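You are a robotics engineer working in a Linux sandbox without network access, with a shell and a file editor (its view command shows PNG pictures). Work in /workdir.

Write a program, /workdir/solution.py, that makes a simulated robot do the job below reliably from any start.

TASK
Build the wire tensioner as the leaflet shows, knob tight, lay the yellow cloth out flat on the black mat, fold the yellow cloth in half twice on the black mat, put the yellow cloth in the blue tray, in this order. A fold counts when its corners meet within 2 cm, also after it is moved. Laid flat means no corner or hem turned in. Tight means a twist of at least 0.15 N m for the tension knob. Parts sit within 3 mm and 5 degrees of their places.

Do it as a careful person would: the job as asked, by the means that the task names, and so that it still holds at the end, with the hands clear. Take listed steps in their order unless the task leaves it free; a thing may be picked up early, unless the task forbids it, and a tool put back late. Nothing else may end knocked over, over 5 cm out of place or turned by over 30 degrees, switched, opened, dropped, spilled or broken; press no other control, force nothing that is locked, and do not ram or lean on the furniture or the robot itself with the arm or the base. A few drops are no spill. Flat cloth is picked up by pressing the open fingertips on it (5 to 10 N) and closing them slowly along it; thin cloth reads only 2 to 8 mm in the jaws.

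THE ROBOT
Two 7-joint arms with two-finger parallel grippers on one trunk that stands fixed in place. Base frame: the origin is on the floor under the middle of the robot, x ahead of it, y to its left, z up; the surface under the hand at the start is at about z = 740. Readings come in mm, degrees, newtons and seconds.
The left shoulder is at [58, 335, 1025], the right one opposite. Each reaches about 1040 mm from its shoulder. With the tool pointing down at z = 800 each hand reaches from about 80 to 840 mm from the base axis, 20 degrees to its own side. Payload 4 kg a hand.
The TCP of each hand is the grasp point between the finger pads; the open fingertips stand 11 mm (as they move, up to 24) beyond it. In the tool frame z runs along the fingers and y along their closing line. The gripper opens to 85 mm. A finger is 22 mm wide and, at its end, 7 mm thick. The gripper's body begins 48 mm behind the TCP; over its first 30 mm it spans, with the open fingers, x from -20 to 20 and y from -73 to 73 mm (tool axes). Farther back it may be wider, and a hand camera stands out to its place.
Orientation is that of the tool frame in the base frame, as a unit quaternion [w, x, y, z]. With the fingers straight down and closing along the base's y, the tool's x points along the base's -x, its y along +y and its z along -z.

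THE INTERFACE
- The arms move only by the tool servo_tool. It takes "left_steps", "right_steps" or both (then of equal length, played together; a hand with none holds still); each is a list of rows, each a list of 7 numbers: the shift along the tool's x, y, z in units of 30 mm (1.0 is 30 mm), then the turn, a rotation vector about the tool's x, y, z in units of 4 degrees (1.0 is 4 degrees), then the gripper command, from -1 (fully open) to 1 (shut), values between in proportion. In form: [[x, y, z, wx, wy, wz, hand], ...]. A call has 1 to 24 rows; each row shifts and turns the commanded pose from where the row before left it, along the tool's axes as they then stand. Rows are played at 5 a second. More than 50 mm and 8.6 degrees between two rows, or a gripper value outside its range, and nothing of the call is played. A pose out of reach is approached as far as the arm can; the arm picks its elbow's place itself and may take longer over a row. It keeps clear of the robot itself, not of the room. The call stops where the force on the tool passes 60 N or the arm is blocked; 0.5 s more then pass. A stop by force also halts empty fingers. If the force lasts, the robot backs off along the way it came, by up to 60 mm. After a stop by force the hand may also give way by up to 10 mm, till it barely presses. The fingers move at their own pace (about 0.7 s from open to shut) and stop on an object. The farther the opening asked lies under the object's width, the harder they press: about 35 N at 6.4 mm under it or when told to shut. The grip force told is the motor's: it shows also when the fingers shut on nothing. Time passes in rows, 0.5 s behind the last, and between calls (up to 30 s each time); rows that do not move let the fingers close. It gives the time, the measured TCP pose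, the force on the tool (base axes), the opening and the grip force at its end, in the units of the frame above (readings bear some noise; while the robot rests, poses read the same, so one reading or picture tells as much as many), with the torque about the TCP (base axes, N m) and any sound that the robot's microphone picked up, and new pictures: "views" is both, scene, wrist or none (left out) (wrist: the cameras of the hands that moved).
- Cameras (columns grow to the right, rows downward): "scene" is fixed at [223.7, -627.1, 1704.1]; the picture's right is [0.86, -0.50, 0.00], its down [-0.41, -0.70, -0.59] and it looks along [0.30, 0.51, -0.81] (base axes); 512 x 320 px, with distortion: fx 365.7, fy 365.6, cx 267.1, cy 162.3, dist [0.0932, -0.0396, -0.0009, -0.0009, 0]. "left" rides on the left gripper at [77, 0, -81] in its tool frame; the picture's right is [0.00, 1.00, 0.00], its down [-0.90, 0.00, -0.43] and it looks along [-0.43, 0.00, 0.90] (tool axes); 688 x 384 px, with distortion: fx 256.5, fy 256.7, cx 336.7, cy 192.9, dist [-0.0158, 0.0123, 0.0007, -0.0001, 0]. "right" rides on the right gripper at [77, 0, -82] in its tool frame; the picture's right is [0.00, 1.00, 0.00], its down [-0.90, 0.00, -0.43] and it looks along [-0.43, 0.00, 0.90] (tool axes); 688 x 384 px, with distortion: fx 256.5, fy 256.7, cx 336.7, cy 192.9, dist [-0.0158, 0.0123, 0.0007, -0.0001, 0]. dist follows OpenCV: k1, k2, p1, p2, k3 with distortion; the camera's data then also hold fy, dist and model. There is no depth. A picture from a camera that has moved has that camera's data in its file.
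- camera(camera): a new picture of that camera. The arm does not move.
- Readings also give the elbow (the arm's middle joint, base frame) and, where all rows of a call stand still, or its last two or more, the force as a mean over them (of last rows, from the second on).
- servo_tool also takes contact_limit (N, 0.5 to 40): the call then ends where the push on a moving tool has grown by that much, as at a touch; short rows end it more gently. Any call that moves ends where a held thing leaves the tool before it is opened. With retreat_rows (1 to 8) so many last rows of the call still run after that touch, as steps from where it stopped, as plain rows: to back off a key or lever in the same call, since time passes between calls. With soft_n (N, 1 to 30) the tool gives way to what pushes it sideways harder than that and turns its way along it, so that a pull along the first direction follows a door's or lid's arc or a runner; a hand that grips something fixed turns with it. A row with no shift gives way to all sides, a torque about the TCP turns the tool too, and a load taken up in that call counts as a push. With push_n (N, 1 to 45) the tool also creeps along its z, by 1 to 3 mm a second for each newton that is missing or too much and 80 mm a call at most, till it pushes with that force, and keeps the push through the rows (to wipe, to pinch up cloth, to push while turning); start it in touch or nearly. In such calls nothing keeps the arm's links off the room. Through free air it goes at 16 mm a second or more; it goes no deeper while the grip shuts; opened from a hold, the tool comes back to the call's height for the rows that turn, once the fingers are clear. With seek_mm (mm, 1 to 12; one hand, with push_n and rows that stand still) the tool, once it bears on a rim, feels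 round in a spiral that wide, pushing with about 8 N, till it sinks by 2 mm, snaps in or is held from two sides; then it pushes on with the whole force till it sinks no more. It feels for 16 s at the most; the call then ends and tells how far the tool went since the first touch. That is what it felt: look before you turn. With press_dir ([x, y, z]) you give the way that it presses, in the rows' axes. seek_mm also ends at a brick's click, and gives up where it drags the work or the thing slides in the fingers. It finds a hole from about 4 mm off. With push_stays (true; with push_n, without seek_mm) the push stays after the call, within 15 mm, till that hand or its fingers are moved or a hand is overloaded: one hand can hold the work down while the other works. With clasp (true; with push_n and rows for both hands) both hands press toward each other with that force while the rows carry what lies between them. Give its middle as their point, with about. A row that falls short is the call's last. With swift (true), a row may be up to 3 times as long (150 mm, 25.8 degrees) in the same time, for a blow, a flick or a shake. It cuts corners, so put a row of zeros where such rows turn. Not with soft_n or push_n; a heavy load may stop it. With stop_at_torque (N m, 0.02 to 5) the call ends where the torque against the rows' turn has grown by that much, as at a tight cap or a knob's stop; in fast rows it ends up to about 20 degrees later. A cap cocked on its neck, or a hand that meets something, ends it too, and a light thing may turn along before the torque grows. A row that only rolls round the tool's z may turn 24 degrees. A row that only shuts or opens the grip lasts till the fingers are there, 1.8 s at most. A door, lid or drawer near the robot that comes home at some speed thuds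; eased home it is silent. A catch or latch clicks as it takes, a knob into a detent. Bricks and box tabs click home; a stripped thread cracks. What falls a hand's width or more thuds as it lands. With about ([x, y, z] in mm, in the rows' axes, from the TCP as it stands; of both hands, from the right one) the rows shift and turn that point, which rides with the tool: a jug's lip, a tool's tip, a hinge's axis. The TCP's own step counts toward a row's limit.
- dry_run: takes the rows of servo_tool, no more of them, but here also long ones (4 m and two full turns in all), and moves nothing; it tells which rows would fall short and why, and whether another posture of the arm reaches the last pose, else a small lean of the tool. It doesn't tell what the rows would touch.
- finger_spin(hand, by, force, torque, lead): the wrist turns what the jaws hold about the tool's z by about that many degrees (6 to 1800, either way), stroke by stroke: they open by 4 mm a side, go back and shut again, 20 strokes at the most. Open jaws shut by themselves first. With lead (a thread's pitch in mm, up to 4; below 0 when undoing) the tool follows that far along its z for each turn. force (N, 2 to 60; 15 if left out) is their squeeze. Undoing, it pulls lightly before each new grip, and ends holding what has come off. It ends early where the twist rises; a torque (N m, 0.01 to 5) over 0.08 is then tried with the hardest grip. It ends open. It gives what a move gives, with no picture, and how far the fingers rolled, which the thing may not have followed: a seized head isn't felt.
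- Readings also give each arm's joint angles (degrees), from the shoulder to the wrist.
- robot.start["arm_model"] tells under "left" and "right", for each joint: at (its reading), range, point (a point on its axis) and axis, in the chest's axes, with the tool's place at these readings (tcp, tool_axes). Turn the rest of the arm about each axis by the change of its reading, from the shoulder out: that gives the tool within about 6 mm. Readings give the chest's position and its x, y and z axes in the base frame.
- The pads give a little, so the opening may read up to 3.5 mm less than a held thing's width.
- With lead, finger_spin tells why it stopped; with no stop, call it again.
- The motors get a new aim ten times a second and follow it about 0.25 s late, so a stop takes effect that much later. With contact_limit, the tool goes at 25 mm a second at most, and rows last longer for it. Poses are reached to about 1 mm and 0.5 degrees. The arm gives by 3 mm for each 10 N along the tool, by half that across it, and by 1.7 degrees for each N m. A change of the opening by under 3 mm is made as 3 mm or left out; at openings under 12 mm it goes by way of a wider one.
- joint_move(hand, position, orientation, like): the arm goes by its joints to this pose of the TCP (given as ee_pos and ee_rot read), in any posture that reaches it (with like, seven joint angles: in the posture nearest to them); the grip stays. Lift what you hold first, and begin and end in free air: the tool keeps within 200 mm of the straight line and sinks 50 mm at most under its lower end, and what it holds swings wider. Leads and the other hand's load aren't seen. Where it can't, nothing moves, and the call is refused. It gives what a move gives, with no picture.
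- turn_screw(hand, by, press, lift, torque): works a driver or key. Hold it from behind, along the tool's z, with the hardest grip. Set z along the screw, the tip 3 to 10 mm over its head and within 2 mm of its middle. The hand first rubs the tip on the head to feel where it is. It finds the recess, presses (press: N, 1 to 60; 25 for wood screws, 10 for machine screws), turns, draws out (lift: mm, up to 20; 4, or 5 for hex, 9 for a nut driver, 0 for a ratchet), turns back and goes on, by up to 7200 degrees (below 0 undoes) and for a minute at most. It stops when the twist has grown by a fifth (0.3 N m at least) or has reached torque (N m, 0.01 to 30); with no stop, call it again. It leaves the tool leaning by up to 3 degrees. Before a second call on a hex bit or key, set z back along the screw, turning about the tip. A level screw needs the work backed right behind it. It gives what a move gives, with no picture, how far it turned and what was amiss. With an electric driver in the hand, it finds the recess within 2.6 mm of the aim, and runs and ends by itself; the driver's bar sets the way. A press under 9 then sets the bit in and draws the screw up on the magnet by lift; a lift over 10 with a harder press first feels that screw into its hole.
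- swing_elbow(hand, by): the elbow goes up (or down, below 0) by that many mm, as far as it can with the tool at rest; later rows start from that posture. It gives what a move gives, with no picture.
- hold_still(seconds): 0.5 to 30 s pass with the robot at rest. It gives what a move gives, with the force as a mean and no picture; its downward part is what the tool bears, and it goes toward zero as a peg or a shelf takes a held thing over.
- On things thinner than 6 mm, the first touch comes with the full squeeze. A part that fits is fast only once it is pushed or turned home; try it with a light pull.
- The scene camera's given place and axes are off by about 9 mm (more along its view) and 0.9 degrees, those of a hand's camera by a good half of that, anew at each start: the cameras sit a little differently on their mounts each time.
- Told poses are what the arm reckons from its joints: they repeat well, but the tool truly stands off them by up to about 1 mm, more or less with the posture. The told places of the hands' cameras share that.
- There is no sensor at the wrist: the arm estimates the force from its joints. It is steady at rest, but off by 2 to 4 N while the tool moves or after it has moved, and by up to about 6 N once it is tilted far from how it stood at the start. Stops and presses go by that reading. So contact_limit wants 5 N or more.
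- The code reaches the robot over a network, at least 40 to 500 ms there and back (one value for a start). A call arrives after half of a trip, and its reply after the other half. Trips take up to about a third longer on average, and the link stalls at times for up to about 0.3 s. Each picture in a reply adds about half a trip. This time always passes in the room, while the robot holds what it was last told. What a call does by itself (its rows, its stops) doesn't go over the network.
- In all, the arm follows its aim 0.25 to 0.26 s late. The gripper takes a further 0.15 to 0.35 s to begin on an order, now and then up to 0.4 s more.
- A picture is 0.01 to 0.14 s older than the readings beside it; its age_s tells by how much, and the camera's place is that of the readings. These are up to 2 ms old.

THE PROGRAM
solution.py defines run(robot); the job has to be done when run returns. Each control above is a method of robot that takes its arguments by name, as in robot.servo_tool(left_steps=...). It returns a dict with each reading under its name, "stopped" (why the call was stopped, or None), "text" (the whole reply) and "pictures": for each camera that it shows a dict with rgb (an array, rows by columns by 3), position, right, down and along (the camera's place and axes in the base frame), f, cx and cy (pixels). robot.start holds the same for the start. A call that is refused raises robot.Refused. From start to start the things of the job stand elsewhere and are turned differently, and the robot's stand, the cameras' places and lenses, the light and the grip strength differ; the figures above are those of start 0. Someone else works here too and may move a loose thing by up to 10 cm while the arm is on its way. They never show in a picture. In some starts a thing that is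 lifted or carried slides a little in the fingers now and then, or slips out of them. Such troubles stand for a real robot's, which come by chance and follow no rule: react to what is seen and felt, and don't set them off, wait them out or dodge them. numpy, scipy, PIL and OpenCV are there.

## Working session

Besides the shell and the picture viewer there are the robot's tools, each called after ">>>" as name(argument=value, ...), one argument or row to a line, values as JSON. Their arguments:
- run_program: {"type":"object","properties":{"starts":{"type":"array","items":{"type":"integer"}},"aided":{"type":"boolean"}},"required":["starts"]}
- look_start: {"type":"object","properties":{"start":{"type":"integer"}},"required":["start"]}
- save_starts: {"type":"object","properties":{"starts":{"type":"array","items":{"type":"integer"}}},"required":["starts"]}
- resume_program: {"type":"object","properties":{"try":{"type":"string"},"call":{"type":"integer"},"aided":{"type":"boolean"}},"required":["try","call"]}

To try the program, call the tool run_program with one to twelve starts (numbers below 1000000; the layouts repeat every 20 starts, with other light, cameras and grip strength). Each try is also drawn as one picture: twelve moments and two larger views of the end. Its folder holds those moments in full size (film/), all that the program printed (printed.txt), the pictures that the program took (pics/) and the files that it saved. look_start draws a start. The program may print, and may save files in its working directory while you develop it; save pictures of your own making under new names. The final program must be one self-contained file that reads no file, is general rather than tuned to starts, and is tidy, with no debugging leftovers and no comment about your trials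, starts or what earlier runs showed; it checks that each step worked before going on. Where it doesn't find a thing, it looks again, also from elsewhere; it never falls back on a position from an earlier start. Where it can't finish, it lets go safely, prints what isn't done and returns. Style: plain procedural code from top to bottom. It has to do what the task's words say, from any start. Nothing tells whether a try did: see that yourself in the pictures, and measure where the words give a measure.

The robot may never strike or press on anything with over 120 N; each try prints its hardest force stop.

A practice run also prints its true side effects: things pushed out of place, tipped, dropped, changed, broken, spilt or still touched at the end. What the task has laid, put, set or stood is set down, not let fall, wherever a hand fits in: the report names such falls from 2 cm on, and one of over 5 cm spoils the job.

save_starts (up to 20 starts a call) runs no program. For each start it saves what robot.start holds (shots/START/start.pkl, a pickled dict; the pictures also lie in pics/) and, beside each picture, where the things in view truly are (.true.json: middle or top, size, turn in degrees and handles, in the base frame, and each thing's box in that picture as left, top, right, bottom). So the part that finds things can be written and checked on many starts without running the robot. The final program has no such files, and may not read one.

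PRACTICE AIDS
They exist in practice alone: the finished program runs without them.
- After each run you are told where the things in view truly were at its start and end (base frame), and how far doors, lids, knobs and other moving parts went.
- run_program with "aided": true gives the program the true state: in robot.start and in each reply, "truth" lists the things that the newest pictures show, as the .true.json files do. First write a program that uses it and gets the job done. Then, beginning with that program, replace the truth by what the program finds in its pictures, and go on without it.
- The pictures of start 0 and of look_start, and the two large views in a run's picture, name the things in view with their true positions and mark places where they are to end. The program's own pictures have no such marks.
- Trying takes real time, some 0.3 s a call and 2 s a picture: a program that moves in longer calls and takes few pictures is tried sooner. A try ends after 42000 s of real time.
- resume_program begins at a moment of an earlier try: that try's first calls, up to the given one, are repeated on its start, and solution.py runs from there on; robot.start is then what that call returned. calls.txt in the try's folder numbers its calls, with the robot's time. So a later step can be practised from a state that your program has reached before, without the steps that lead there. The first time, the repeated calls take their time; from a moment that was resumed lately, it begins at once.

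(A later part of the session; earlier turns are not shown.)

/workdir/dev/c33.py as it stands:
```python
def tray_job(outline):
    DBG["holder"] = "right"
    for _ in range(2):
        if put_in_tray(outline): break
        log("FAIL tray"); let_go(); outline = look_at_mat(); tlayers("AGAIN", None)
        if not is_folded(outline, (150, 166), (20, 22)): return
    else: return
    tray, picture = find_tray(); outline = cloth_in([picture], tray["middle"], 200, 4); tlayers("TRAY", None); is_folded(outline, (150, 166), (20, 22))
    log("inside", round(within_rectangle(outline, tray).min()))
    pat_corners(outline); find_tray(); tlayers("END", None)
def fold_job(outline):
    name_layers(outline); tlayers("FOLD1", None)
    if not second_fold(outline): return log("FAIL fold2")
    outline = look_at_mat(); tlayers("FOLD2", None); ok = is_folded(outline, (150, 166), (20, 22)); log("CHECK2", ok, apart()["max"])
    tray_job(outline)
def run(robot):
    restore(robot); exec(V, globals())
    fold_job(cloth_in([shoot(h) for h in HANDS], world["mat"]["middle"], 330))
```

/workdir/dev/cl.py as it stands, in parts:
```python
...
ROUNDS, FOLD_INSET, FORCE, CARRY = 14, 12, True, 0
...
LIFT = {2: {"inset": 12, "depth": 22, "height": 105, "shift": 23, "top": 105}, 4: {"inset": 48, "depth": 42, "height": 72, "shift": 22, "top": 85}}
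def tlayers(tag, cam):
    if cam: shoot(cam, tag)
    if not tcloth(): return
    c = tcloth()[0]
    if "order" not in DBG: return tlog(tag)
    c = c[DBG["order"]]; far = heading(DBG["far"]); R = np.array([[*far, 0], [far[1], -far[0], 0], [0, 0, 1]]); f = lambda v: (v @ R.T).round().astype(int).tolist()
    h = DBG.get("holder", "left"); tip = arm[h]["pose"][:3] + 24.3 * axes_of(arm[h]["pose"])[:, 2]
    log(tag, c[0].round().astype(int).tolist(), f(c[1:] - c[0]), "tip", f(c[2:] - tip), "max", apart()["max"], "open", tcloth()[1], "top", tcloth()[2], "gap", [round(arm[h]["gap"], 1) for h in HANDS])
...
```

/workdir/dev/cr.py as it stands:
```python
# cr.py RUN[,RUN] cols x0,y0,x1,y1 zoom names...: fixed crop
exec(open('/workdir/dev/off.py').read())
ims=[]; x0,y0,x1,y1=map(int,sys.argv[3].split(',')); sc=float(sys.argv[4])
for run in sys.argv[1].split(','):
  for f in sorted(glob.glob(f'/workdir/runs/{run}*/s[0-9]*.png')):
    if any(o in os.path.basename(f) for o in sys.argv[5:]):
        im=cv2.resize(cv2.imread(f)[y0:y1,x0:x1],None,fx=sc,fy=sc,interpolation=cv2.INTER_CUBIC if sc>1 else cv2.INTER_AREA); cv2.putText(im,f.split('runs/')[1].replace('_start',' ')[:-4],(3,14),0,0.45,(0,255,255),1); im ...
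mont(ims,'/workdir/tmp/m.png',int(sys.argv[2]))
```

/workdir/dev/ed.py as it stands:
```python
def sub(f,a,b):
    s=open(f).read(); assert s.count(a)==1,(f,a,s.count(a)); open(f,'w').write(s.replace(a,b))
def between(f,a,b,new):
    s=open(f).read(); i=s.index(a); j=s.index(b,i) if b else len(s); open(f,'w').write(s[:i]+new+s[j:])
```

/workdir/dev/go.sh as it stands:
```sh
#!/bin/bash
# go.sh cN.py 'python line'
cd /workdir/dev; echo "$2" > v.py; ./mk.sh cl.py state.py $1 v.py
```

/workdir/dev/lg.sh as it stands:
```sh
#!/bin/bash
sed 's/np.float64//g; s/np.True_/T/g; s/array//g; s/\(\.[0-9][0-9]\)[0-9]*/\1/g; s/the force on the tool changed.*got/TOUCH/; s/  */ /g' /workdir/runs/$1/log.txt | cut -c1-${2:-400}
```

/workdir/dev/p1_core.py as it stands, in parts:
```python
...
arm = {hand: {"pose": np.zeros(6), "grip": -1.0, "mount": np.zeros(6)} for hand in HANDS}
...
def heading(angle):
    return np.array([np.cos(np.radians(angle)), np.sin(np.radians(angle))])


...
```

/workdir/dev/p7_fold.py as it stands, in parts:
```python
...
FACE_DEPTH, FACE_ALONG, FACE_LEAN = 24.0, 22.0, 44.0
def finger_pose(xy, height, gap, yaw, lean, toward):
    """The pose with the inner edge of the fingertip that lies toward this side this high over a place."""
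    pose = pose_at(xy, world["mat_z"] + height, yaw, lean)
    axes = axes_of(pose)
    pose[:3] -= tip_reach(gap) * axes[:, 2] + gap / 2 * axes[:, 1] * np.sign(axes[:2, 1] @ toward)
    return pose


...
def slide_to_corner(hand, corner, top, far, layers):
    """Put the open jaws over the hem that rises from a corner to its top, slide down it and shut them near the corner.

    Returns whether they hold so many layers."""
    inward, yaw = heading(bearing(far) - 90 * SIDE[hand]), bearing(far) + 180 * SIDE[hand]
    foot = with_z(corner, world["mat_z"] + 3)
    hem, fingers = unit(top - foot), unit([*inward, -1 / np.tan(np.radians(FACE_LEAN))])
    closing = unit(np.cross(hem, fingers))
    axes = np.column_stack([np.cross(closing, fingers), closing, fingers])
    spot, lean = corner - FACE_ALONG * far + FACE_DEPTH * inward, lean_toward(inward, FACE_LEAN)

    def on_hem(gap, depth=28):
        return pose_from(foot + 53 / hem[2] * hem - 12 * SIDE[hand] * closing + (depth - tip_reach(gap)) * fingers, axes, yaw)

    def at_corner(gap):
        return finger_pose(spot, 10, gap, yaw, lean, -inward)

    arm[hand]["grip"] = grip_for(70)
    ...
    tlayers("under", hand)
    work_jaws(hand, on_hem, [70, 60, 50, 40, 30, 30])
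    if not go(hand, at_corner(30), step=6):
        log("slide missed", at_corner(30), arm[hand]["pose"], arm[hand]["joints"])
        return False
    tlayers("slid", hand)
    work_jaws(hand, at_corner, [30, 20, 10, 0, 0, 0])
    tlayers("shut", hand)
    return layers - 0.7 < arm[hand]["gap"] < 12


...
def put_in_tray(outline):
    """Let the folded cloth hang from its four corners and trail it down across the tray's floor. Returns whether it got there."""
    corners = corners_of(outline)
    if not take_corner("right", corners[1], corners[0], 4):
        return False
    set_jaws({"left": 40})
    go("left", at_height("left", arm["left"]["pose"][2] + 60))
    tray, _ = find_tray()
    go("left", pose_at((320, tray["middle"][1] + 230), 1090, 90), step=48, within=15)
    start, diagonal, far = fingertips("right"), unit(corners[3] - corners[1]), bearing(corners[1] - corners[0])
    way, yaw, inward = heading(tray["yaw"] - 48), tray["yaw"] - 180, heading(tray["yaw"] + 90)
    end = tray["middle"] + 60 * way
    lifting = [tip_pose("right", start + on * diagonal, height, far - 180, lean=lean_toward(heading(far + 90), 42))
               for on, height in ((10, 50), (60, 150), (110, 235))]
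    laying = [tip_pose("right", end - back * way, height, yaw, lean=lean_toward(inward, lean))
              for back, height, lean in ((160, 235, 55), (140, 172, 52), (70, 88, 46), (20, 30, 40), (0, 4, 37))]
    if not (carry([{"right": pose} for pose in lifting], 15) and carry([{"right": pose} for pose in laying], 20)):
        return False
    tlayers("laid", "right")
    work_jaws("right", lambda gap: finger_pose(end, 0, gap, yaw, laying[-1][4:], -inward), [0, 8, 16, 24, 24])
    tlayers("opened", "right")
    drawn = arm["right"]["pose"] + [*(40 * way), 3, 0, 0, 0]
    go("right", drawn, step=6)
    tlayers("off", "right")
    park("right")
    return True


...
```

View /workdir/tmp/m.png

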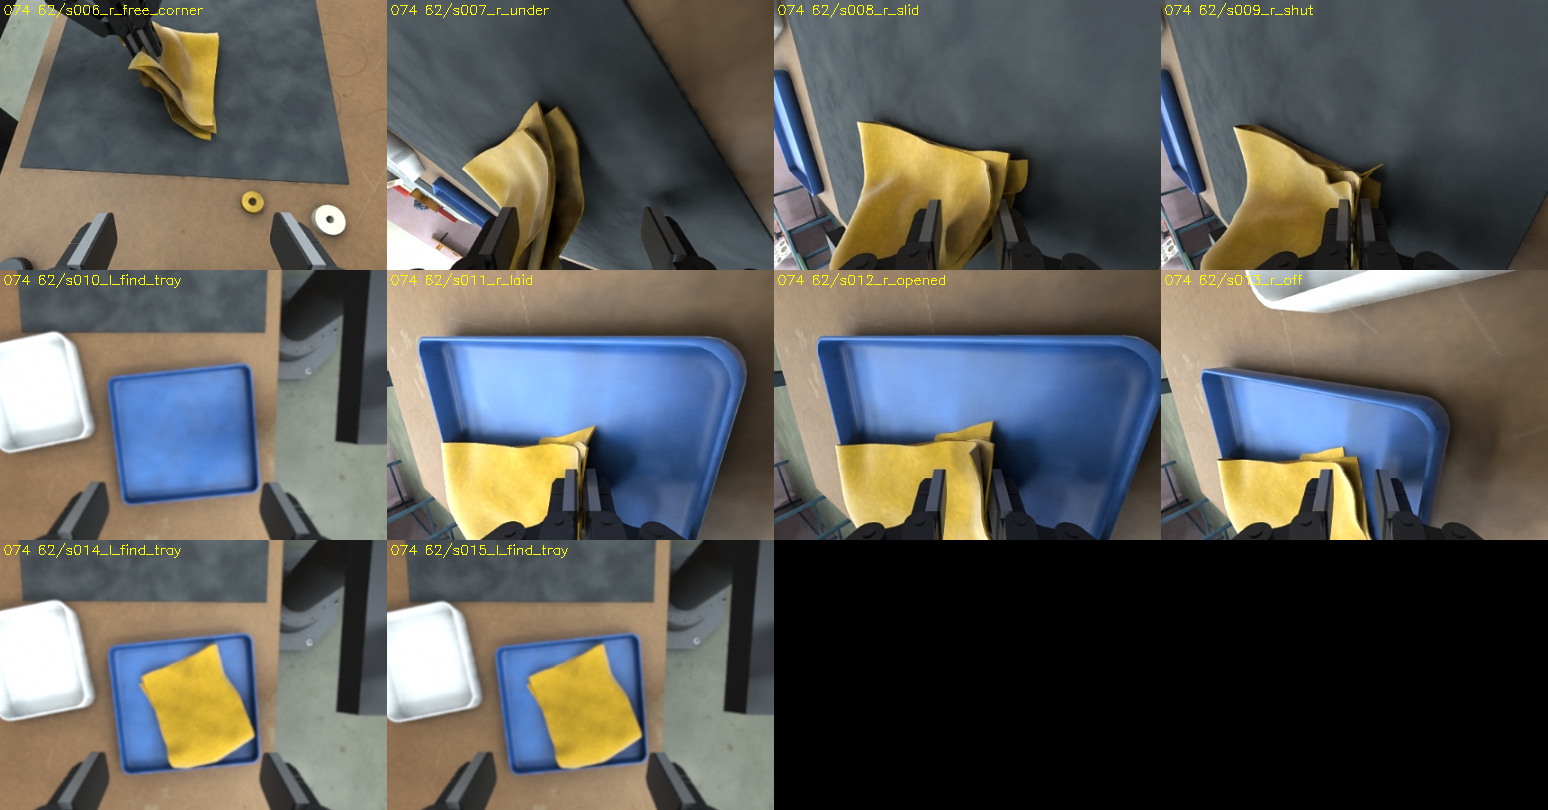

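```bash
cd /workdir/dev; python3 - <<'E'
from ed import *
f='p7_fold.py'
sub(f,'corner - FACE_ALONG * far + FACE_DEPTH * inward','corner - LIFT[layers]["along"] * far + LIFT[layers]["under"] * inward')
sub(f,'def on_hem(gap, depth=28)','def on_hem(gap, depth=LIFT[layers]["entry"])')
sub(f,'return finger_pose(spot, 10, gap','return finger_pose(spot, 8, gap')
sub(f,'return layers - 0.7 < arm[hand]["gap"] < 12','return 1.2 * layers - 0.85 < arm[hand]["gap"] < 12')
sub(f,'heading(tray["yaw"] - 48), tray["yaw"] - 180, heading(tray["yaw"] + 90)','heading(tray["yaw"] - 58), tray["yaw"] - 195, heading(tray["yaw"] + 75)')
sub(f,'tray["middle"] + 60 * way','tray["middle"] + 68 * heading(tray["yaw"] - 47)')
sub(f,'[*(40 * way), 3, 0, 0, 0]','[*(48 * heading(tray["yaw"] - 42)), 3, 0, 0, 0]')
between('cl.py','LIFT = ','def tlayers','''LIFT = {2: {"inset": 12, "depth": 22, "height": 105, "shift": 23, "top": 105, "entry": 28, "under": 24, "along": 22},
        4: {"inset": 48, "depth": 42, "height": 68, "shift": 24, "top": 82, "entry": 46, "under": 37, "along": 28}}
''')
E
./go.sh "c33.py c34.py" 'V = "tray_job(outline)"'
```

```text
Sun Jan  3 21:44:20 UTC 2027
```

>>> resume_program(
  try="068_start62",
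  call=134,
  aided=true,
)

```text
start 62: the program ran to its end; ended at 368 s after 45 calls; force stops 0; side effects: none; picture: runs/075_start62/film.png
truly, at the start (base frame, mm): tensioner foot middle [730.0, -352.0, 791.0], turned -84.0 degrees; pressure disc middle [565.0, -306.0, 744.0], turned -170.0 degrees; felt pad middle [549.0, -450.0, 745.0], turned -151.0 degrees; felt pad middle [720.0, -216.0, 745.0], turned -149.0 degrees; pressure disc middle [447.0, -293.0, 744.0], turned -89.0 degrees; buffer sleeve middle [615.0, -361.0, 751.0], turned -172.0 degrees; thrust collar middle [632.0, -200.0, 744.0], turned -26.0 degrees; tension knob middle [371.0, -294.0, 748.0], turned -21.0 degrees; yellow cloth middle [722.0, 377.0, 760.0], its own corners [[750.0, 453.0, 781.0], [636.0, 443.0, 745.0], [669.0, 293.0, 776.0], [785.0, 308.0, 745.0]], 25% lying open; black mat top [545.0, 50.0, 742.0], turned -90.0 degrees; tray top [473.0, 447.0, 744.0], turned -84.0 degrees; blue tray middle [473.0, 447.0, 752.0], turned -84.0 degrees
truly, at the end (base frame, mm): tensioner foot middle [730.0, -352.0, 791.0], turned -84.0 degrees; pressure disc middle [565.0, -306.0, 744.0], turned -170.0 degrees; felt pad middle [549.0, -450.0, 745.0], turned -151.0 degrees; felt pad middle [720.0, -216.0, 745.0], turned -149.0 degrees; pressure disc middle [447.0, -293.0, 744.0], turned -89.0 degrees; buffer sleeve middle [615.0, -361.0, 751.0], turned -172.0 degrees; thrust collar middle [632.0, -200.0, 744.0], turned -26.0 degrees; tension knob middle [371.0, -294.0, 748.0], turned -21.0 degrees; yellow cloth middle [479.0, 437.0, 749.0], its own corners [[565.0, 362.0, 746.0], [563.0, 377.0, 745.0], [562.0, 379.0, 756.0], [570.0, 378.0, 748.0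]], 28% lying open; black mat top [545.0, 50.0, 742.0], turned -90.0 degrees; tray top [473.0, 446.0, 744.0], turned -84.0 degrees; blue tray middle [473.0, 446.0, 752.0], turned -84.0 degrees; white tub middle [720.0, 377.0, 760.0], turned -79.0 degrees
```

```bash
cd /workdir/dev; ./lg.sh 075_start62 220 | grep -v "tray {"; python3 cr.py 075 4 130,0,560,300 0.9 free under slid shut laid opened off s014
```

```text
[286|1|s0] V tray_job(outline)
[286|2|s2] start [584, -117, 743] [[1, 12, 2], [8, 2, 2], [1, -1, 15]] tip [[26, 338, -258], [20, 336, -245]] max 18 open 0.28 top 763.0 gap [85.2, 85.2]
[292|9|s3] clamp [584, -117, 742] [[1, 12, 1], [8, 2, 3], [1, 1, 4]] tip [[30, 15, -3], [23, 15, -2]] max 13 open 0.28 top 763.0 gap [85.2, 0.0]
[301|41|s3] edge 11.3
[301|43|s5] clamped [584, -117, 742] [[1, 12, 1], [8, 2, 3], [1, 1, 4]] tip [[30, 15, -3], [23, 15, -2]] max 13 open 0.23 top 779.0 gap [11.3, 0.0]
[308|71|s6] raised [581, -118, 743] [[2, 11, 4], [8, 1, 1], [5, -5, 14]] tip [[35, -118, -137], [33, -123, -124]] max 19 open 0.19 top 861.0 gap [5.3, 85.2]
[316|100|s7] under [581, -118, 743] [[2, 11, 4], [8, 1, 1], [5, -5, 14]] tip [[60, 38, -11], [58, 32, 2]] max 19 open 0.19 top 861.0 gap [5.3, 72.0]
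[319|119|s8] slid [592, -111, 749] [[3, 13, 11], [6, 3, 3], [3, -5, 14]] tip [[42, 38, -8], [40, 30, 3]] max 18 open 0.19 top 861.0 gap [5.3, 30.5]
[322|131|s9] shut [585, -105, 762] [[3, 4, 17], [6, -3, 10], [-3, -3, 13]] tip [[36, 17, 20], [27, 16, 23]] max 18 open 0.17 top 860.0 gap [5.3, 6.5]
[344|219|s11] laid [556, 382, 769] [[1, 7, 15], [4, -1, 8], [-4, -2, 10]] tip [[32, 22, 23], [24, 20, 25]] max 17 open 0.25 top 793.0 gap [85.2, 4.8]
[346|226|s12] opened [555, 381, 769] [[0, 11, 14], [9, -1, 8], [3, -11, 15]] tip [[34, 30, 19], [28, 20, 26]] max 22 open 0.26 top 788.0 gap [85.2, 23.5]
[349|233|s13] off [563, 377, 745] [[0, 6, 23], [6, -2, 11], [-2, -6, 18]] tip [[3, 4, -5], [-4, 0, 2]] max 24 open 0.27 top 768.0 gap [85.2, 23.5]
[357|240|s14] TRAY [563, 377, 745] [[1, 16, 1], [8, 0, 3], [-1, -3, 12]] tip [[246, -793, -287], [237, -796, -278]] max 22 open 0.28 top 767.0 gap [85.2, 23.5]
[357|240|s14] folded? [-18.6 7.1 -0.1 2.5] 1.01 8.4 True
[357|240|s14] inside 8
[367|250|s15] END [563, 377, 745] [[1, 15, 1], [7, -1, 3], [-1, -2, 11]] tip [[245, -793, -287], [237, -795, -279]] max 20 open 0.28 top 767.0 gap [85.2, 23.5]
```

View /workdir/tmp/m.png

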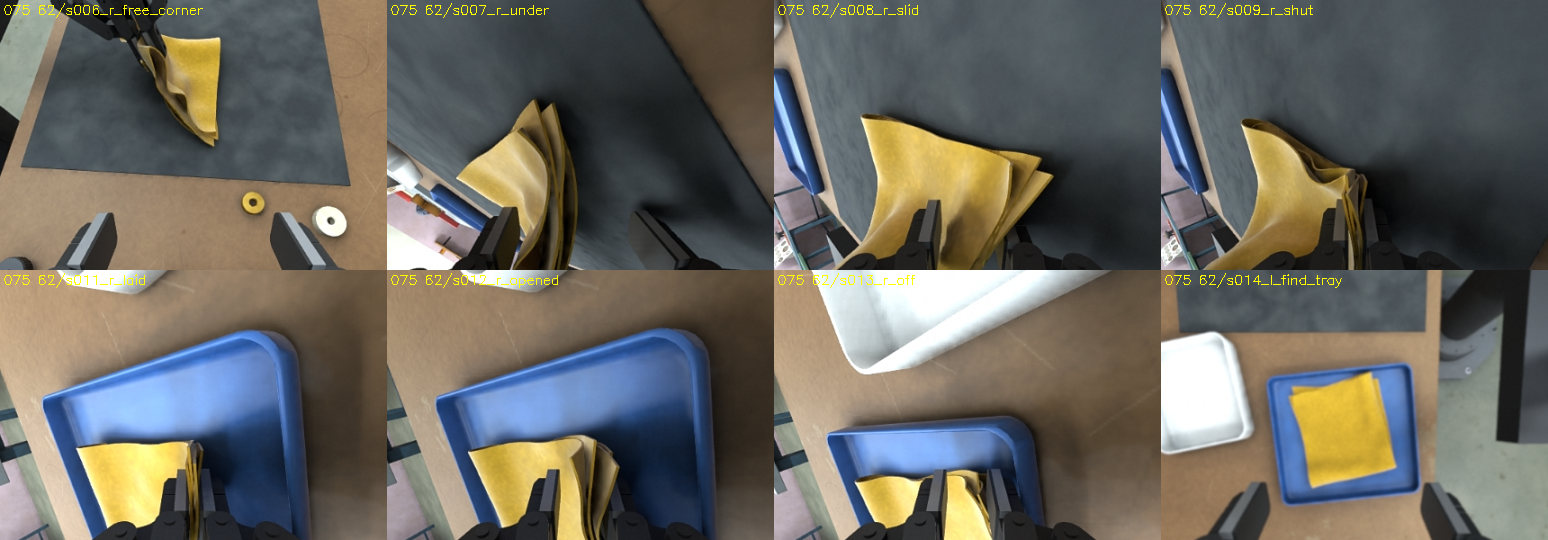

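```bash
cd /workdir/dev
python3 - <<'E'
from ed import *
f='p7_fold.py'
sub(f,'68 * heading(tray["yaw"] - 47)','56 * heading(tray["yaw"] - 45)')
sub(f,'48 * heading(tray["yaw"] - 42)','60 * heading(tray["yaw"] - 42)')
E
cat p2_survey.py p3_parts.py
```

```text
# ---------------------------------------------------------------- the mat and the cameras' mounts

def lab_of(rgb):
    return cv2.cvtColor(np.ascontiguousarray(rgb, np.float32) / 255, cv2.COLOR_RGB2Lab)


def blur(image, sigma):
    return cv2.GaussianBlur(np.asarray(image, np.float32), (0, 0), sigma)


def disc_kernel(radius):
    return cv2.getStructuringElement(cv2.MORPH_ELLIPSE, (2 * radius + 1, 2 * radius + 1))


def opened(mask, radius):
    return cv2.morphologyEx(mask.astype(np.uint8), cv2.MORPH_OPEN, disc_kernel(radius)) > 0


def closed(mask, radius):
    return cv2.morphologyEx(mask.astype(np.uint8), cv2.MORPH_CLOSE, disc_kernel(radius)) > 0


def largest(mask):
    labels, count = ndimage.label(mask)
    return labels == 1 + np.argmax(np.bincount(labels.ravel())[1:]) if count else mask


def rectangle_of(mask, origin, scale):
    """The smallest rectangle round a mask of a top view: middle, sides, and the bearing of its first side (within 45)."""
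    middle, sides, angle = cv2.minAreaRect(np.argwhere(mask).astype(np.float32))
    turned = wrap(angle, 90)
    if abs(wrap(angle - turned, 180)) > 45:
        sides = sides[::-1]
    return {"middle": origin + scale * np.array(middle), "sides": scale * (np.array(sides) + 1), "yaw": turned}


def within_rectangle(points, rectangle):
    """How deep the points lie inside a rectangle; below zero outside it."""
    offsets = np.asarray(points, float)[..., :2] - rectangle["middle"]
    along = np.stack([offsets @ heading(rectangle["yaw"]), offsets @ heading(rectangle["yaw"] + 90)], -1)
    return (rectangle["sides"] / 2 - np.abs(along)).min(-1)


def find_mat(pictures):
    """The big dark rectangle on the wooden top, or None."""
    votes = 0
    for picture in pictures:
        rgb, valid, origin = top_view(picture, (550, 0), 500, world["mat_z"], 2.0)
        rgb = blur(rgb, 1.0) + 4
        wooden = np.log(rgb[..., 0] / rgb[..., 2]) > 0.3
        greenish = np.log(rgb[..., 1] ** 2 / (rgb[..., 0] * rgb[..., 2])) > 0.3
        dark = ~wooden & ~greenish & (rgb.max(-1) < 1.6 * rgb.min(-1)) & (rgb.mean(-1) < 135)
        votes = votes + valid * np.where(dark, 1, -1)
    labels, count = ndimage.label(opened(votes > 0, 12))
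    for label in range(1, count + 1):
        region = ndimage.binary_fill_holes(labels == label)
        mat = rectangle_of(region, origin, 2.0)
        full = region.sum() * 4 / mat["sides"].prod()
        if full > 0.88 and 370 < mat["sides"].min() and mat["sides"].max() < 500 and mat["middle"][0] > 330:
            return mat
    return None


def matching_spots(pictures, mount):
    """Pixels at which two pictures show the same spot of the mat's mottling."""
    views = []
    for picture in pictures:
        arm[picture["hand"]]["mount"] = mount
        rgb, valid, origin = top_view(picture, world["mat"]["middle"], 200, world["mat_z"])
        grey = np.log(rgb.mean(-1) + 8)
        views.append((blur(grey, 1.5) - blur(grey, 6), valid))
    matches, size, reach = [], 24, 18
    for i, j in zip(*np.triu_indices(len(pictures), 1)):
        spots = []
        for row in range(size + reach, 400 - size - reach, 22):
            for column in range(size + reach, 400 - size - reach, 22):
                near = np.s_[row - size:row + size + 1, column - size:column + size + 1]
                wide = np.s_[row - size - reach:row + size + reach + 1, column - size - reach:column + size + reach + 1]
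                if not (views[i][1][near].all() and views[j][1][near].all()) or views[i][0][near].std() > 0.08:
                    continue
                fit = cv2.matchTemplate(views[j][0][wide], views[i][0][near], cv2.TM_CCOEFF_NORMED)
                a, b = np.unravel_index(fit.argmax(), fit.shape)
                if fit[a, b] > 0.7 and 0 < min(a, b) and max(a, b) < 2 * reach:
                    shift = np.array([a + vertex(fit[a - 1:a + 2, b]), b + vertex(fit[a, b - 1:b + 2])]) - reach
                    spots.append([origin + (row, column), origin + (row, column) + shift])
        if spots:
            spots = with_z(spots, world["mat_z"])
            matches.append((i, j, project(pictures[i], spots[:, 0]), project(pictures[j], spots[:, 1])))
    return matches


def vertex(three):
    """Where the parabola through three evenly spaced values peaks, from the middle one."""
    bend = three[0] - 2 * three[1] + three[2]
    return 0.5 * (three[0] - three[2]) / bend if bend < 0 else 0.0


def fit_mount(pictures):
    """The camera's shift and turn on its mount that make all the pictures of the mat agree; and how well they do."""
    mount, spread = np.zeros(6), np.inf
    for _ in range(2):
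        matches = matching_spots(pictures, mount)
        if sum(len(match[2]) for match in matches) < 30:
            return np.zeros(6), np.inf

        def errors(guess):
            apart = [on_level(pictures[i], a, world["mat_z"], guess) - on_level(pictures[j], b, world["mat_z"], guess)
                     for i, j, a, b in matches]
            return np.concatenate([np.vstack(apart)[:, :2].ravel(), guess * [0.05, 0.05, 0.05, 0.5, 0.5, 0.5]])

        fit = least_squares(errors, mount, loss="soft_l1", f_scale=0.5)
        mount, spread = fit.x, float(np.median(np.abs(fit.fun)))
    return mount, spread


def look_for_mat(hand):
    """Look down from high up, from one place after another, till the whole mat is seen."""
    pictures = []
    for x, y in ((520, -90), (520, 130), (400, -160), (620, 60)):
        go(hand, viewing_pose((x, y), 1200, 90 * SIDE[hand], 15), step=48, within=15)
        pictures.append(shoot(hand))
        world["mat"] = find_mat(pictures) if len(pictures) > 1 else None
        if world["mat"]:
            return pictures
    raise Trouble("the black mat was not found")


def calibrate(hand):
    """Find how the hand's camera sits on its mount, from several views of the bare mat."""
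    pictures = []
    for shift in (20, 60):
        for x, height, yaw in ((-85, 165, 90), (85, 165, 90), (0, 95, 90), (0, 95, 15), (0, 165, 105), (0, 130, 195)):
            go(hand, pose_at(world["mat"]["middle"] + (x, shift), world["table"] + height, yaw * SIDE[hand]))
            pictures.append(shoot(hand))
        arm[hand]["mount"], spread = fit_mount(pictures)
        log("mount", hand, arm[hand]["mount"].round(2).tolist(), spread)
        if spread < 0.6:
            return
    raise Trouble("the %s hand's camera could not be checked against the mat" % hand)


def survey():
    """Find the mat and its height, and calibrate both hand cameras on it."""
    for hand in HANDS:
        reset_posture(hand)
    pictures = look_for_mat("left")
    world["mat_z"] = feel_surface("left", world["mat"]["middle"]) + 0.3
    world["table"] = world["mat_z"] - 2
    arm["left"]["grip"] = -1.0
    calibrate("left")
    world["mat"] = find_mat(pictures) or world["mat"]
    park("left")
    calibrate("right")
    log("mat", world["mat"], world["mat_z"])


# ---------------------------------------------------------------- seeing the tensioner's parts

PARTS = {
    "pressure disc": {"radius": 19.0, "height": 8.0, "hole": 4.5, "squeeze": 38.0},
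    "felt pad": {"radius": 17.0, "height": 10.0, "hole": 4.2, "squeeze": 7.0},
    "buffer sleeve": {"radius": 11.0, "height": 22.0, "hole": 4.3, "squeeze": 5.0},
    "thrust collar": {"radius": 13.0, "height": 9.0, "hole": 4.5, "squeeze": 26.0},
    "tension knob": {"radius": 16.5, "height": 16.0, "hole": 3.8, "squeeze": 33.0},
}
LEAFLET_ORDER = ["pressure disc", "felt pad", "felt pad", "pressure disc", "buffer sleeve", "thrust collar"]
KNOB = "tension knob"
HOLE_RADIUS = 4.7
PLATE_SIDES = np.array([100.0, 80.0])
PLATE_HEIGHT, HUB_HEIGHT, STUD_HEIGHT = 12.0, 22.0, 103.0
HUB_RADIUS, STUD_RADIUS = 22.0, 3.7
PALM_ROOM = 46.0
THREAD_START, THREAD_PITCH = 6.6, 1.25


def edge_field(rgb, valid, sigma):
    """Each pixel's edge as a complex number: twice the edge's bearing, and a length near 1 for any clear edge."""
    tones = blur(np.log(rgb + 12), sigma)
    down, across = np.gradient(tones, axis=(0, 1))
    field = ((down + 1j * across) ** 2).sum(-1)
    return field / (np.abs(field) + 0.002) * ndimage.binary_erosion(valid, iterations=2)


def ring_response(field, radius):
    """How fully a circle of this radius, round each pixel, runs along edges."""
    span = np.arange(-int(radius) - 3, int(radius) + 4)
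    offset = span[:, None] + 1j * span[None, :]
    weight = np.exp(-0.5 * ((np.abs(offset) - radius) / 0.8) ** 2)
    kernel = weight / weight.sum() * np.exp(2j * np.angle(offset))
    return sum(cv2.filter2D(np.float32(part(field)), -1, np.float32(part(kernel))) for part in (np.real, np.imag))


def kind_by_colour(colour, wood):
    """The parts that can have this colour, judged against the wooden top in the same light."""
    red, green, blue = np.log((colour + 4) / (wood + 4))
    warmth, yellowness = red - green, green - blue
    if warmth > 0.3:
        return ["buffer sleeve"]
    if yellowness > 0.0 and green > -0.3:
        return ["thrust collar"]
    if green > 0.2:
        return ["felt pad", "thrust collar", "pressure disc"] if yellowness > -0.26 else ["pressure disc", "felt pad"]
    if warmth > -0.1:
        return []
    return ["tension knob", "pressure disc"] if green > -0.3 else ["tension knob"]


def wood_colour(rgb, valid):
    warm = valid & (np.log((rgb[..., 0] + 4) / (rgb[..., 2] + 4)) > 0.4)
    if warm.sum() > 1500:
        world["wood"] = np.median(rgb[warm], axis=0)
    return world["wood"]


def is_paper(rgb):
    return rgb[..., 2] > 1.9 * world["wood"][2]


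def printed(picture, xy, radius):
    """Whether what is seen at this place is a drawing on the leaflet: it has paper round it."""
    ring = project(picture, with_z(xy[:2] + radius * heading(np.arange(0, 360, 5)).T, world["table"]))
    valid = sample(clear_of_fingers(picture), ring) > 0.99
    return (is_paper(sample(picture["rgb"], ring)) & valid).sum() > 0.45 * valid.sum()


def fit_circle(picture, centre, radius, play, radius_play, normal=(0.0, 0.0, 1.0)):
    """The circle near a given one that runs best along edges in the picture: its centre, its radius and how well (0 to 1)."""
    first = unit(np.cross([0.0, 1.0, 0.0], normal))
    plane = np.array([first, np.cross(normal, first)])
    spokes = heading(np.arange(0, 360, 5)).T
    span = min(1.5 * play + radius_play + 1, radius - 0.5)
    radii = radius + np.arange(-span, 1.5 * play + radius_play + 1, 0.1)
    pixels = project(picture, centre + (spokes @ plane)[:, None] * radii[None, :, None])
    tones = sample(np.log(picture["rgb"].astype(np.float32) + 12), pixels)
    edges = np.linalg.norm(ndimage.gaussian_filter1d(tones, 3, axis=1, order=1, mode="nearest"), axis=-1)
    edges /= edges.max(1, keepdims=True) + 0.002
    best, coarse = np.array([0.0, 0.0, radius]), 0.5
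    for reach, stride in (([play, play, radius_play], coarse), ([coarse, coarse, min(coarse, radius_play)], 0.1)):
        grid = np.meshgrid(*[b + np.arange(-r, r + stride / 2, stride) for b, r in zip(best, reach)])
        tries = np.stack(grid, -1).reshape(-1, 3)
        along = tries[:, :2] @ spokes.T
        hits = along + np.sqrt(np.maximum(tries[:, 2:] ** 2 - (tries[:, :2] ** 2).sum(1)[:, None] + along ** 2, 0))
        index = np.clip(np.round((hits - radii[0]) / 0.1).astype(int), 0, len(radii) - 1)
        scores = edges[np.arange(len(spokes)), index].mean(1)
        best = tries[scores.argmax()]
    return centre + best[:2] @ plane, best[2], float(scores.max())


def surface_under(xy):
    return world["mat_z"] if within_rectangle(xy, world["mat"]) > 0 else world["table"]


def parts_in(picture, centre, half):
    """The parts that lie flat near a place in this picture, the clearest first."""
    found = []
    for kind, shape in PARTS.items():
        rgb, valid, origin = top_view(picture, centre, half, world["table"] + shape["height"])
        field = edge_field(rgb, valid, 0.8)
        rim, hole = ring_response(field, shape["radius"]), ring_response(field, HOLE_RADIUS)
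        score = 0.6 * rim + 0.4 * hole
        wood = wood_colour(rgb, valid)
        for spot in np.argwhere((score > 0.62) & (hole > 0.5) & (score == ndimage.maximum_filter(score, 15))):
            face = spot + (shape["radius"] + HOLE_RADIUS) / 2 * heading(np.arange(0, 360, 15)).T
            kinds = kind_by_colour(np.median(sample(rgb, face[:, ::-1]), axis=0), wood)
            if kind in kinds and not printed(picture, origin + spot, 42):
                top = with_z(origin + spot, surface_under(origin + spot) + shape["height"])
                top, radius, _ = fit_circle(picture, top, shape["radius"], 2.0, 2.5)
                doubt = 0.15 * abs(radius - shape["radius"]) + 0.04 * kinds.index(kind)
                found.append({"kind": kind, "top": top, "radius": radius, "score": float(score[tuple(spot)]) - doubt})
    return distinct(found)


def distinct(parts):
    kept = []
    for part in sorted(parts, key=lambda part: -part["score"]):
        if all(distance(part["top"], other["top"]) > 20 for other in kept):
            kept.append(part)
    return kept


def green_in(picture, centre, half):
    """Where a top view at the height of the foot's plate is green, and the place of its first pixel."""
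    rgb, valid, origin = top_view(picture, centre, half, world["table"] + PLATE_HEIGHT)
    red, green, blue = np.moveaxis(np.log((blur(rgb, 1.0) + 4) / (wood_colour(rgb, valid) + 4)), -1, 0)
    return opened(valid & (green - red > 0.37) & (2 * green - red - blue > 0.12), 2), origin


def foot_in(picture, centre, half):
    """The green plate of the tensioner's foot in this picture, or None. Its yaw is that of its long side."""
    green, origin = green_in(picture, centre, half)
    labels, count = ndimage.label(green)
    for label in range(1, count + 1):
        region = labels == label
        if not 4000 < region.sum() < 9500:
            continue
        plate = rectangle_of(region, origin, 1.0)
        if plate["sides"][1] > plate["sides"][0]:
            plate.update(sides=plate["sides"][::-1], yaw=plate["yaw"] + 90)
        if np.abs(plate["sides"] - PLATE_SIDES).max() < 12 and not printed(picture, plate["middle"], 75):
            return plate
    return None
```

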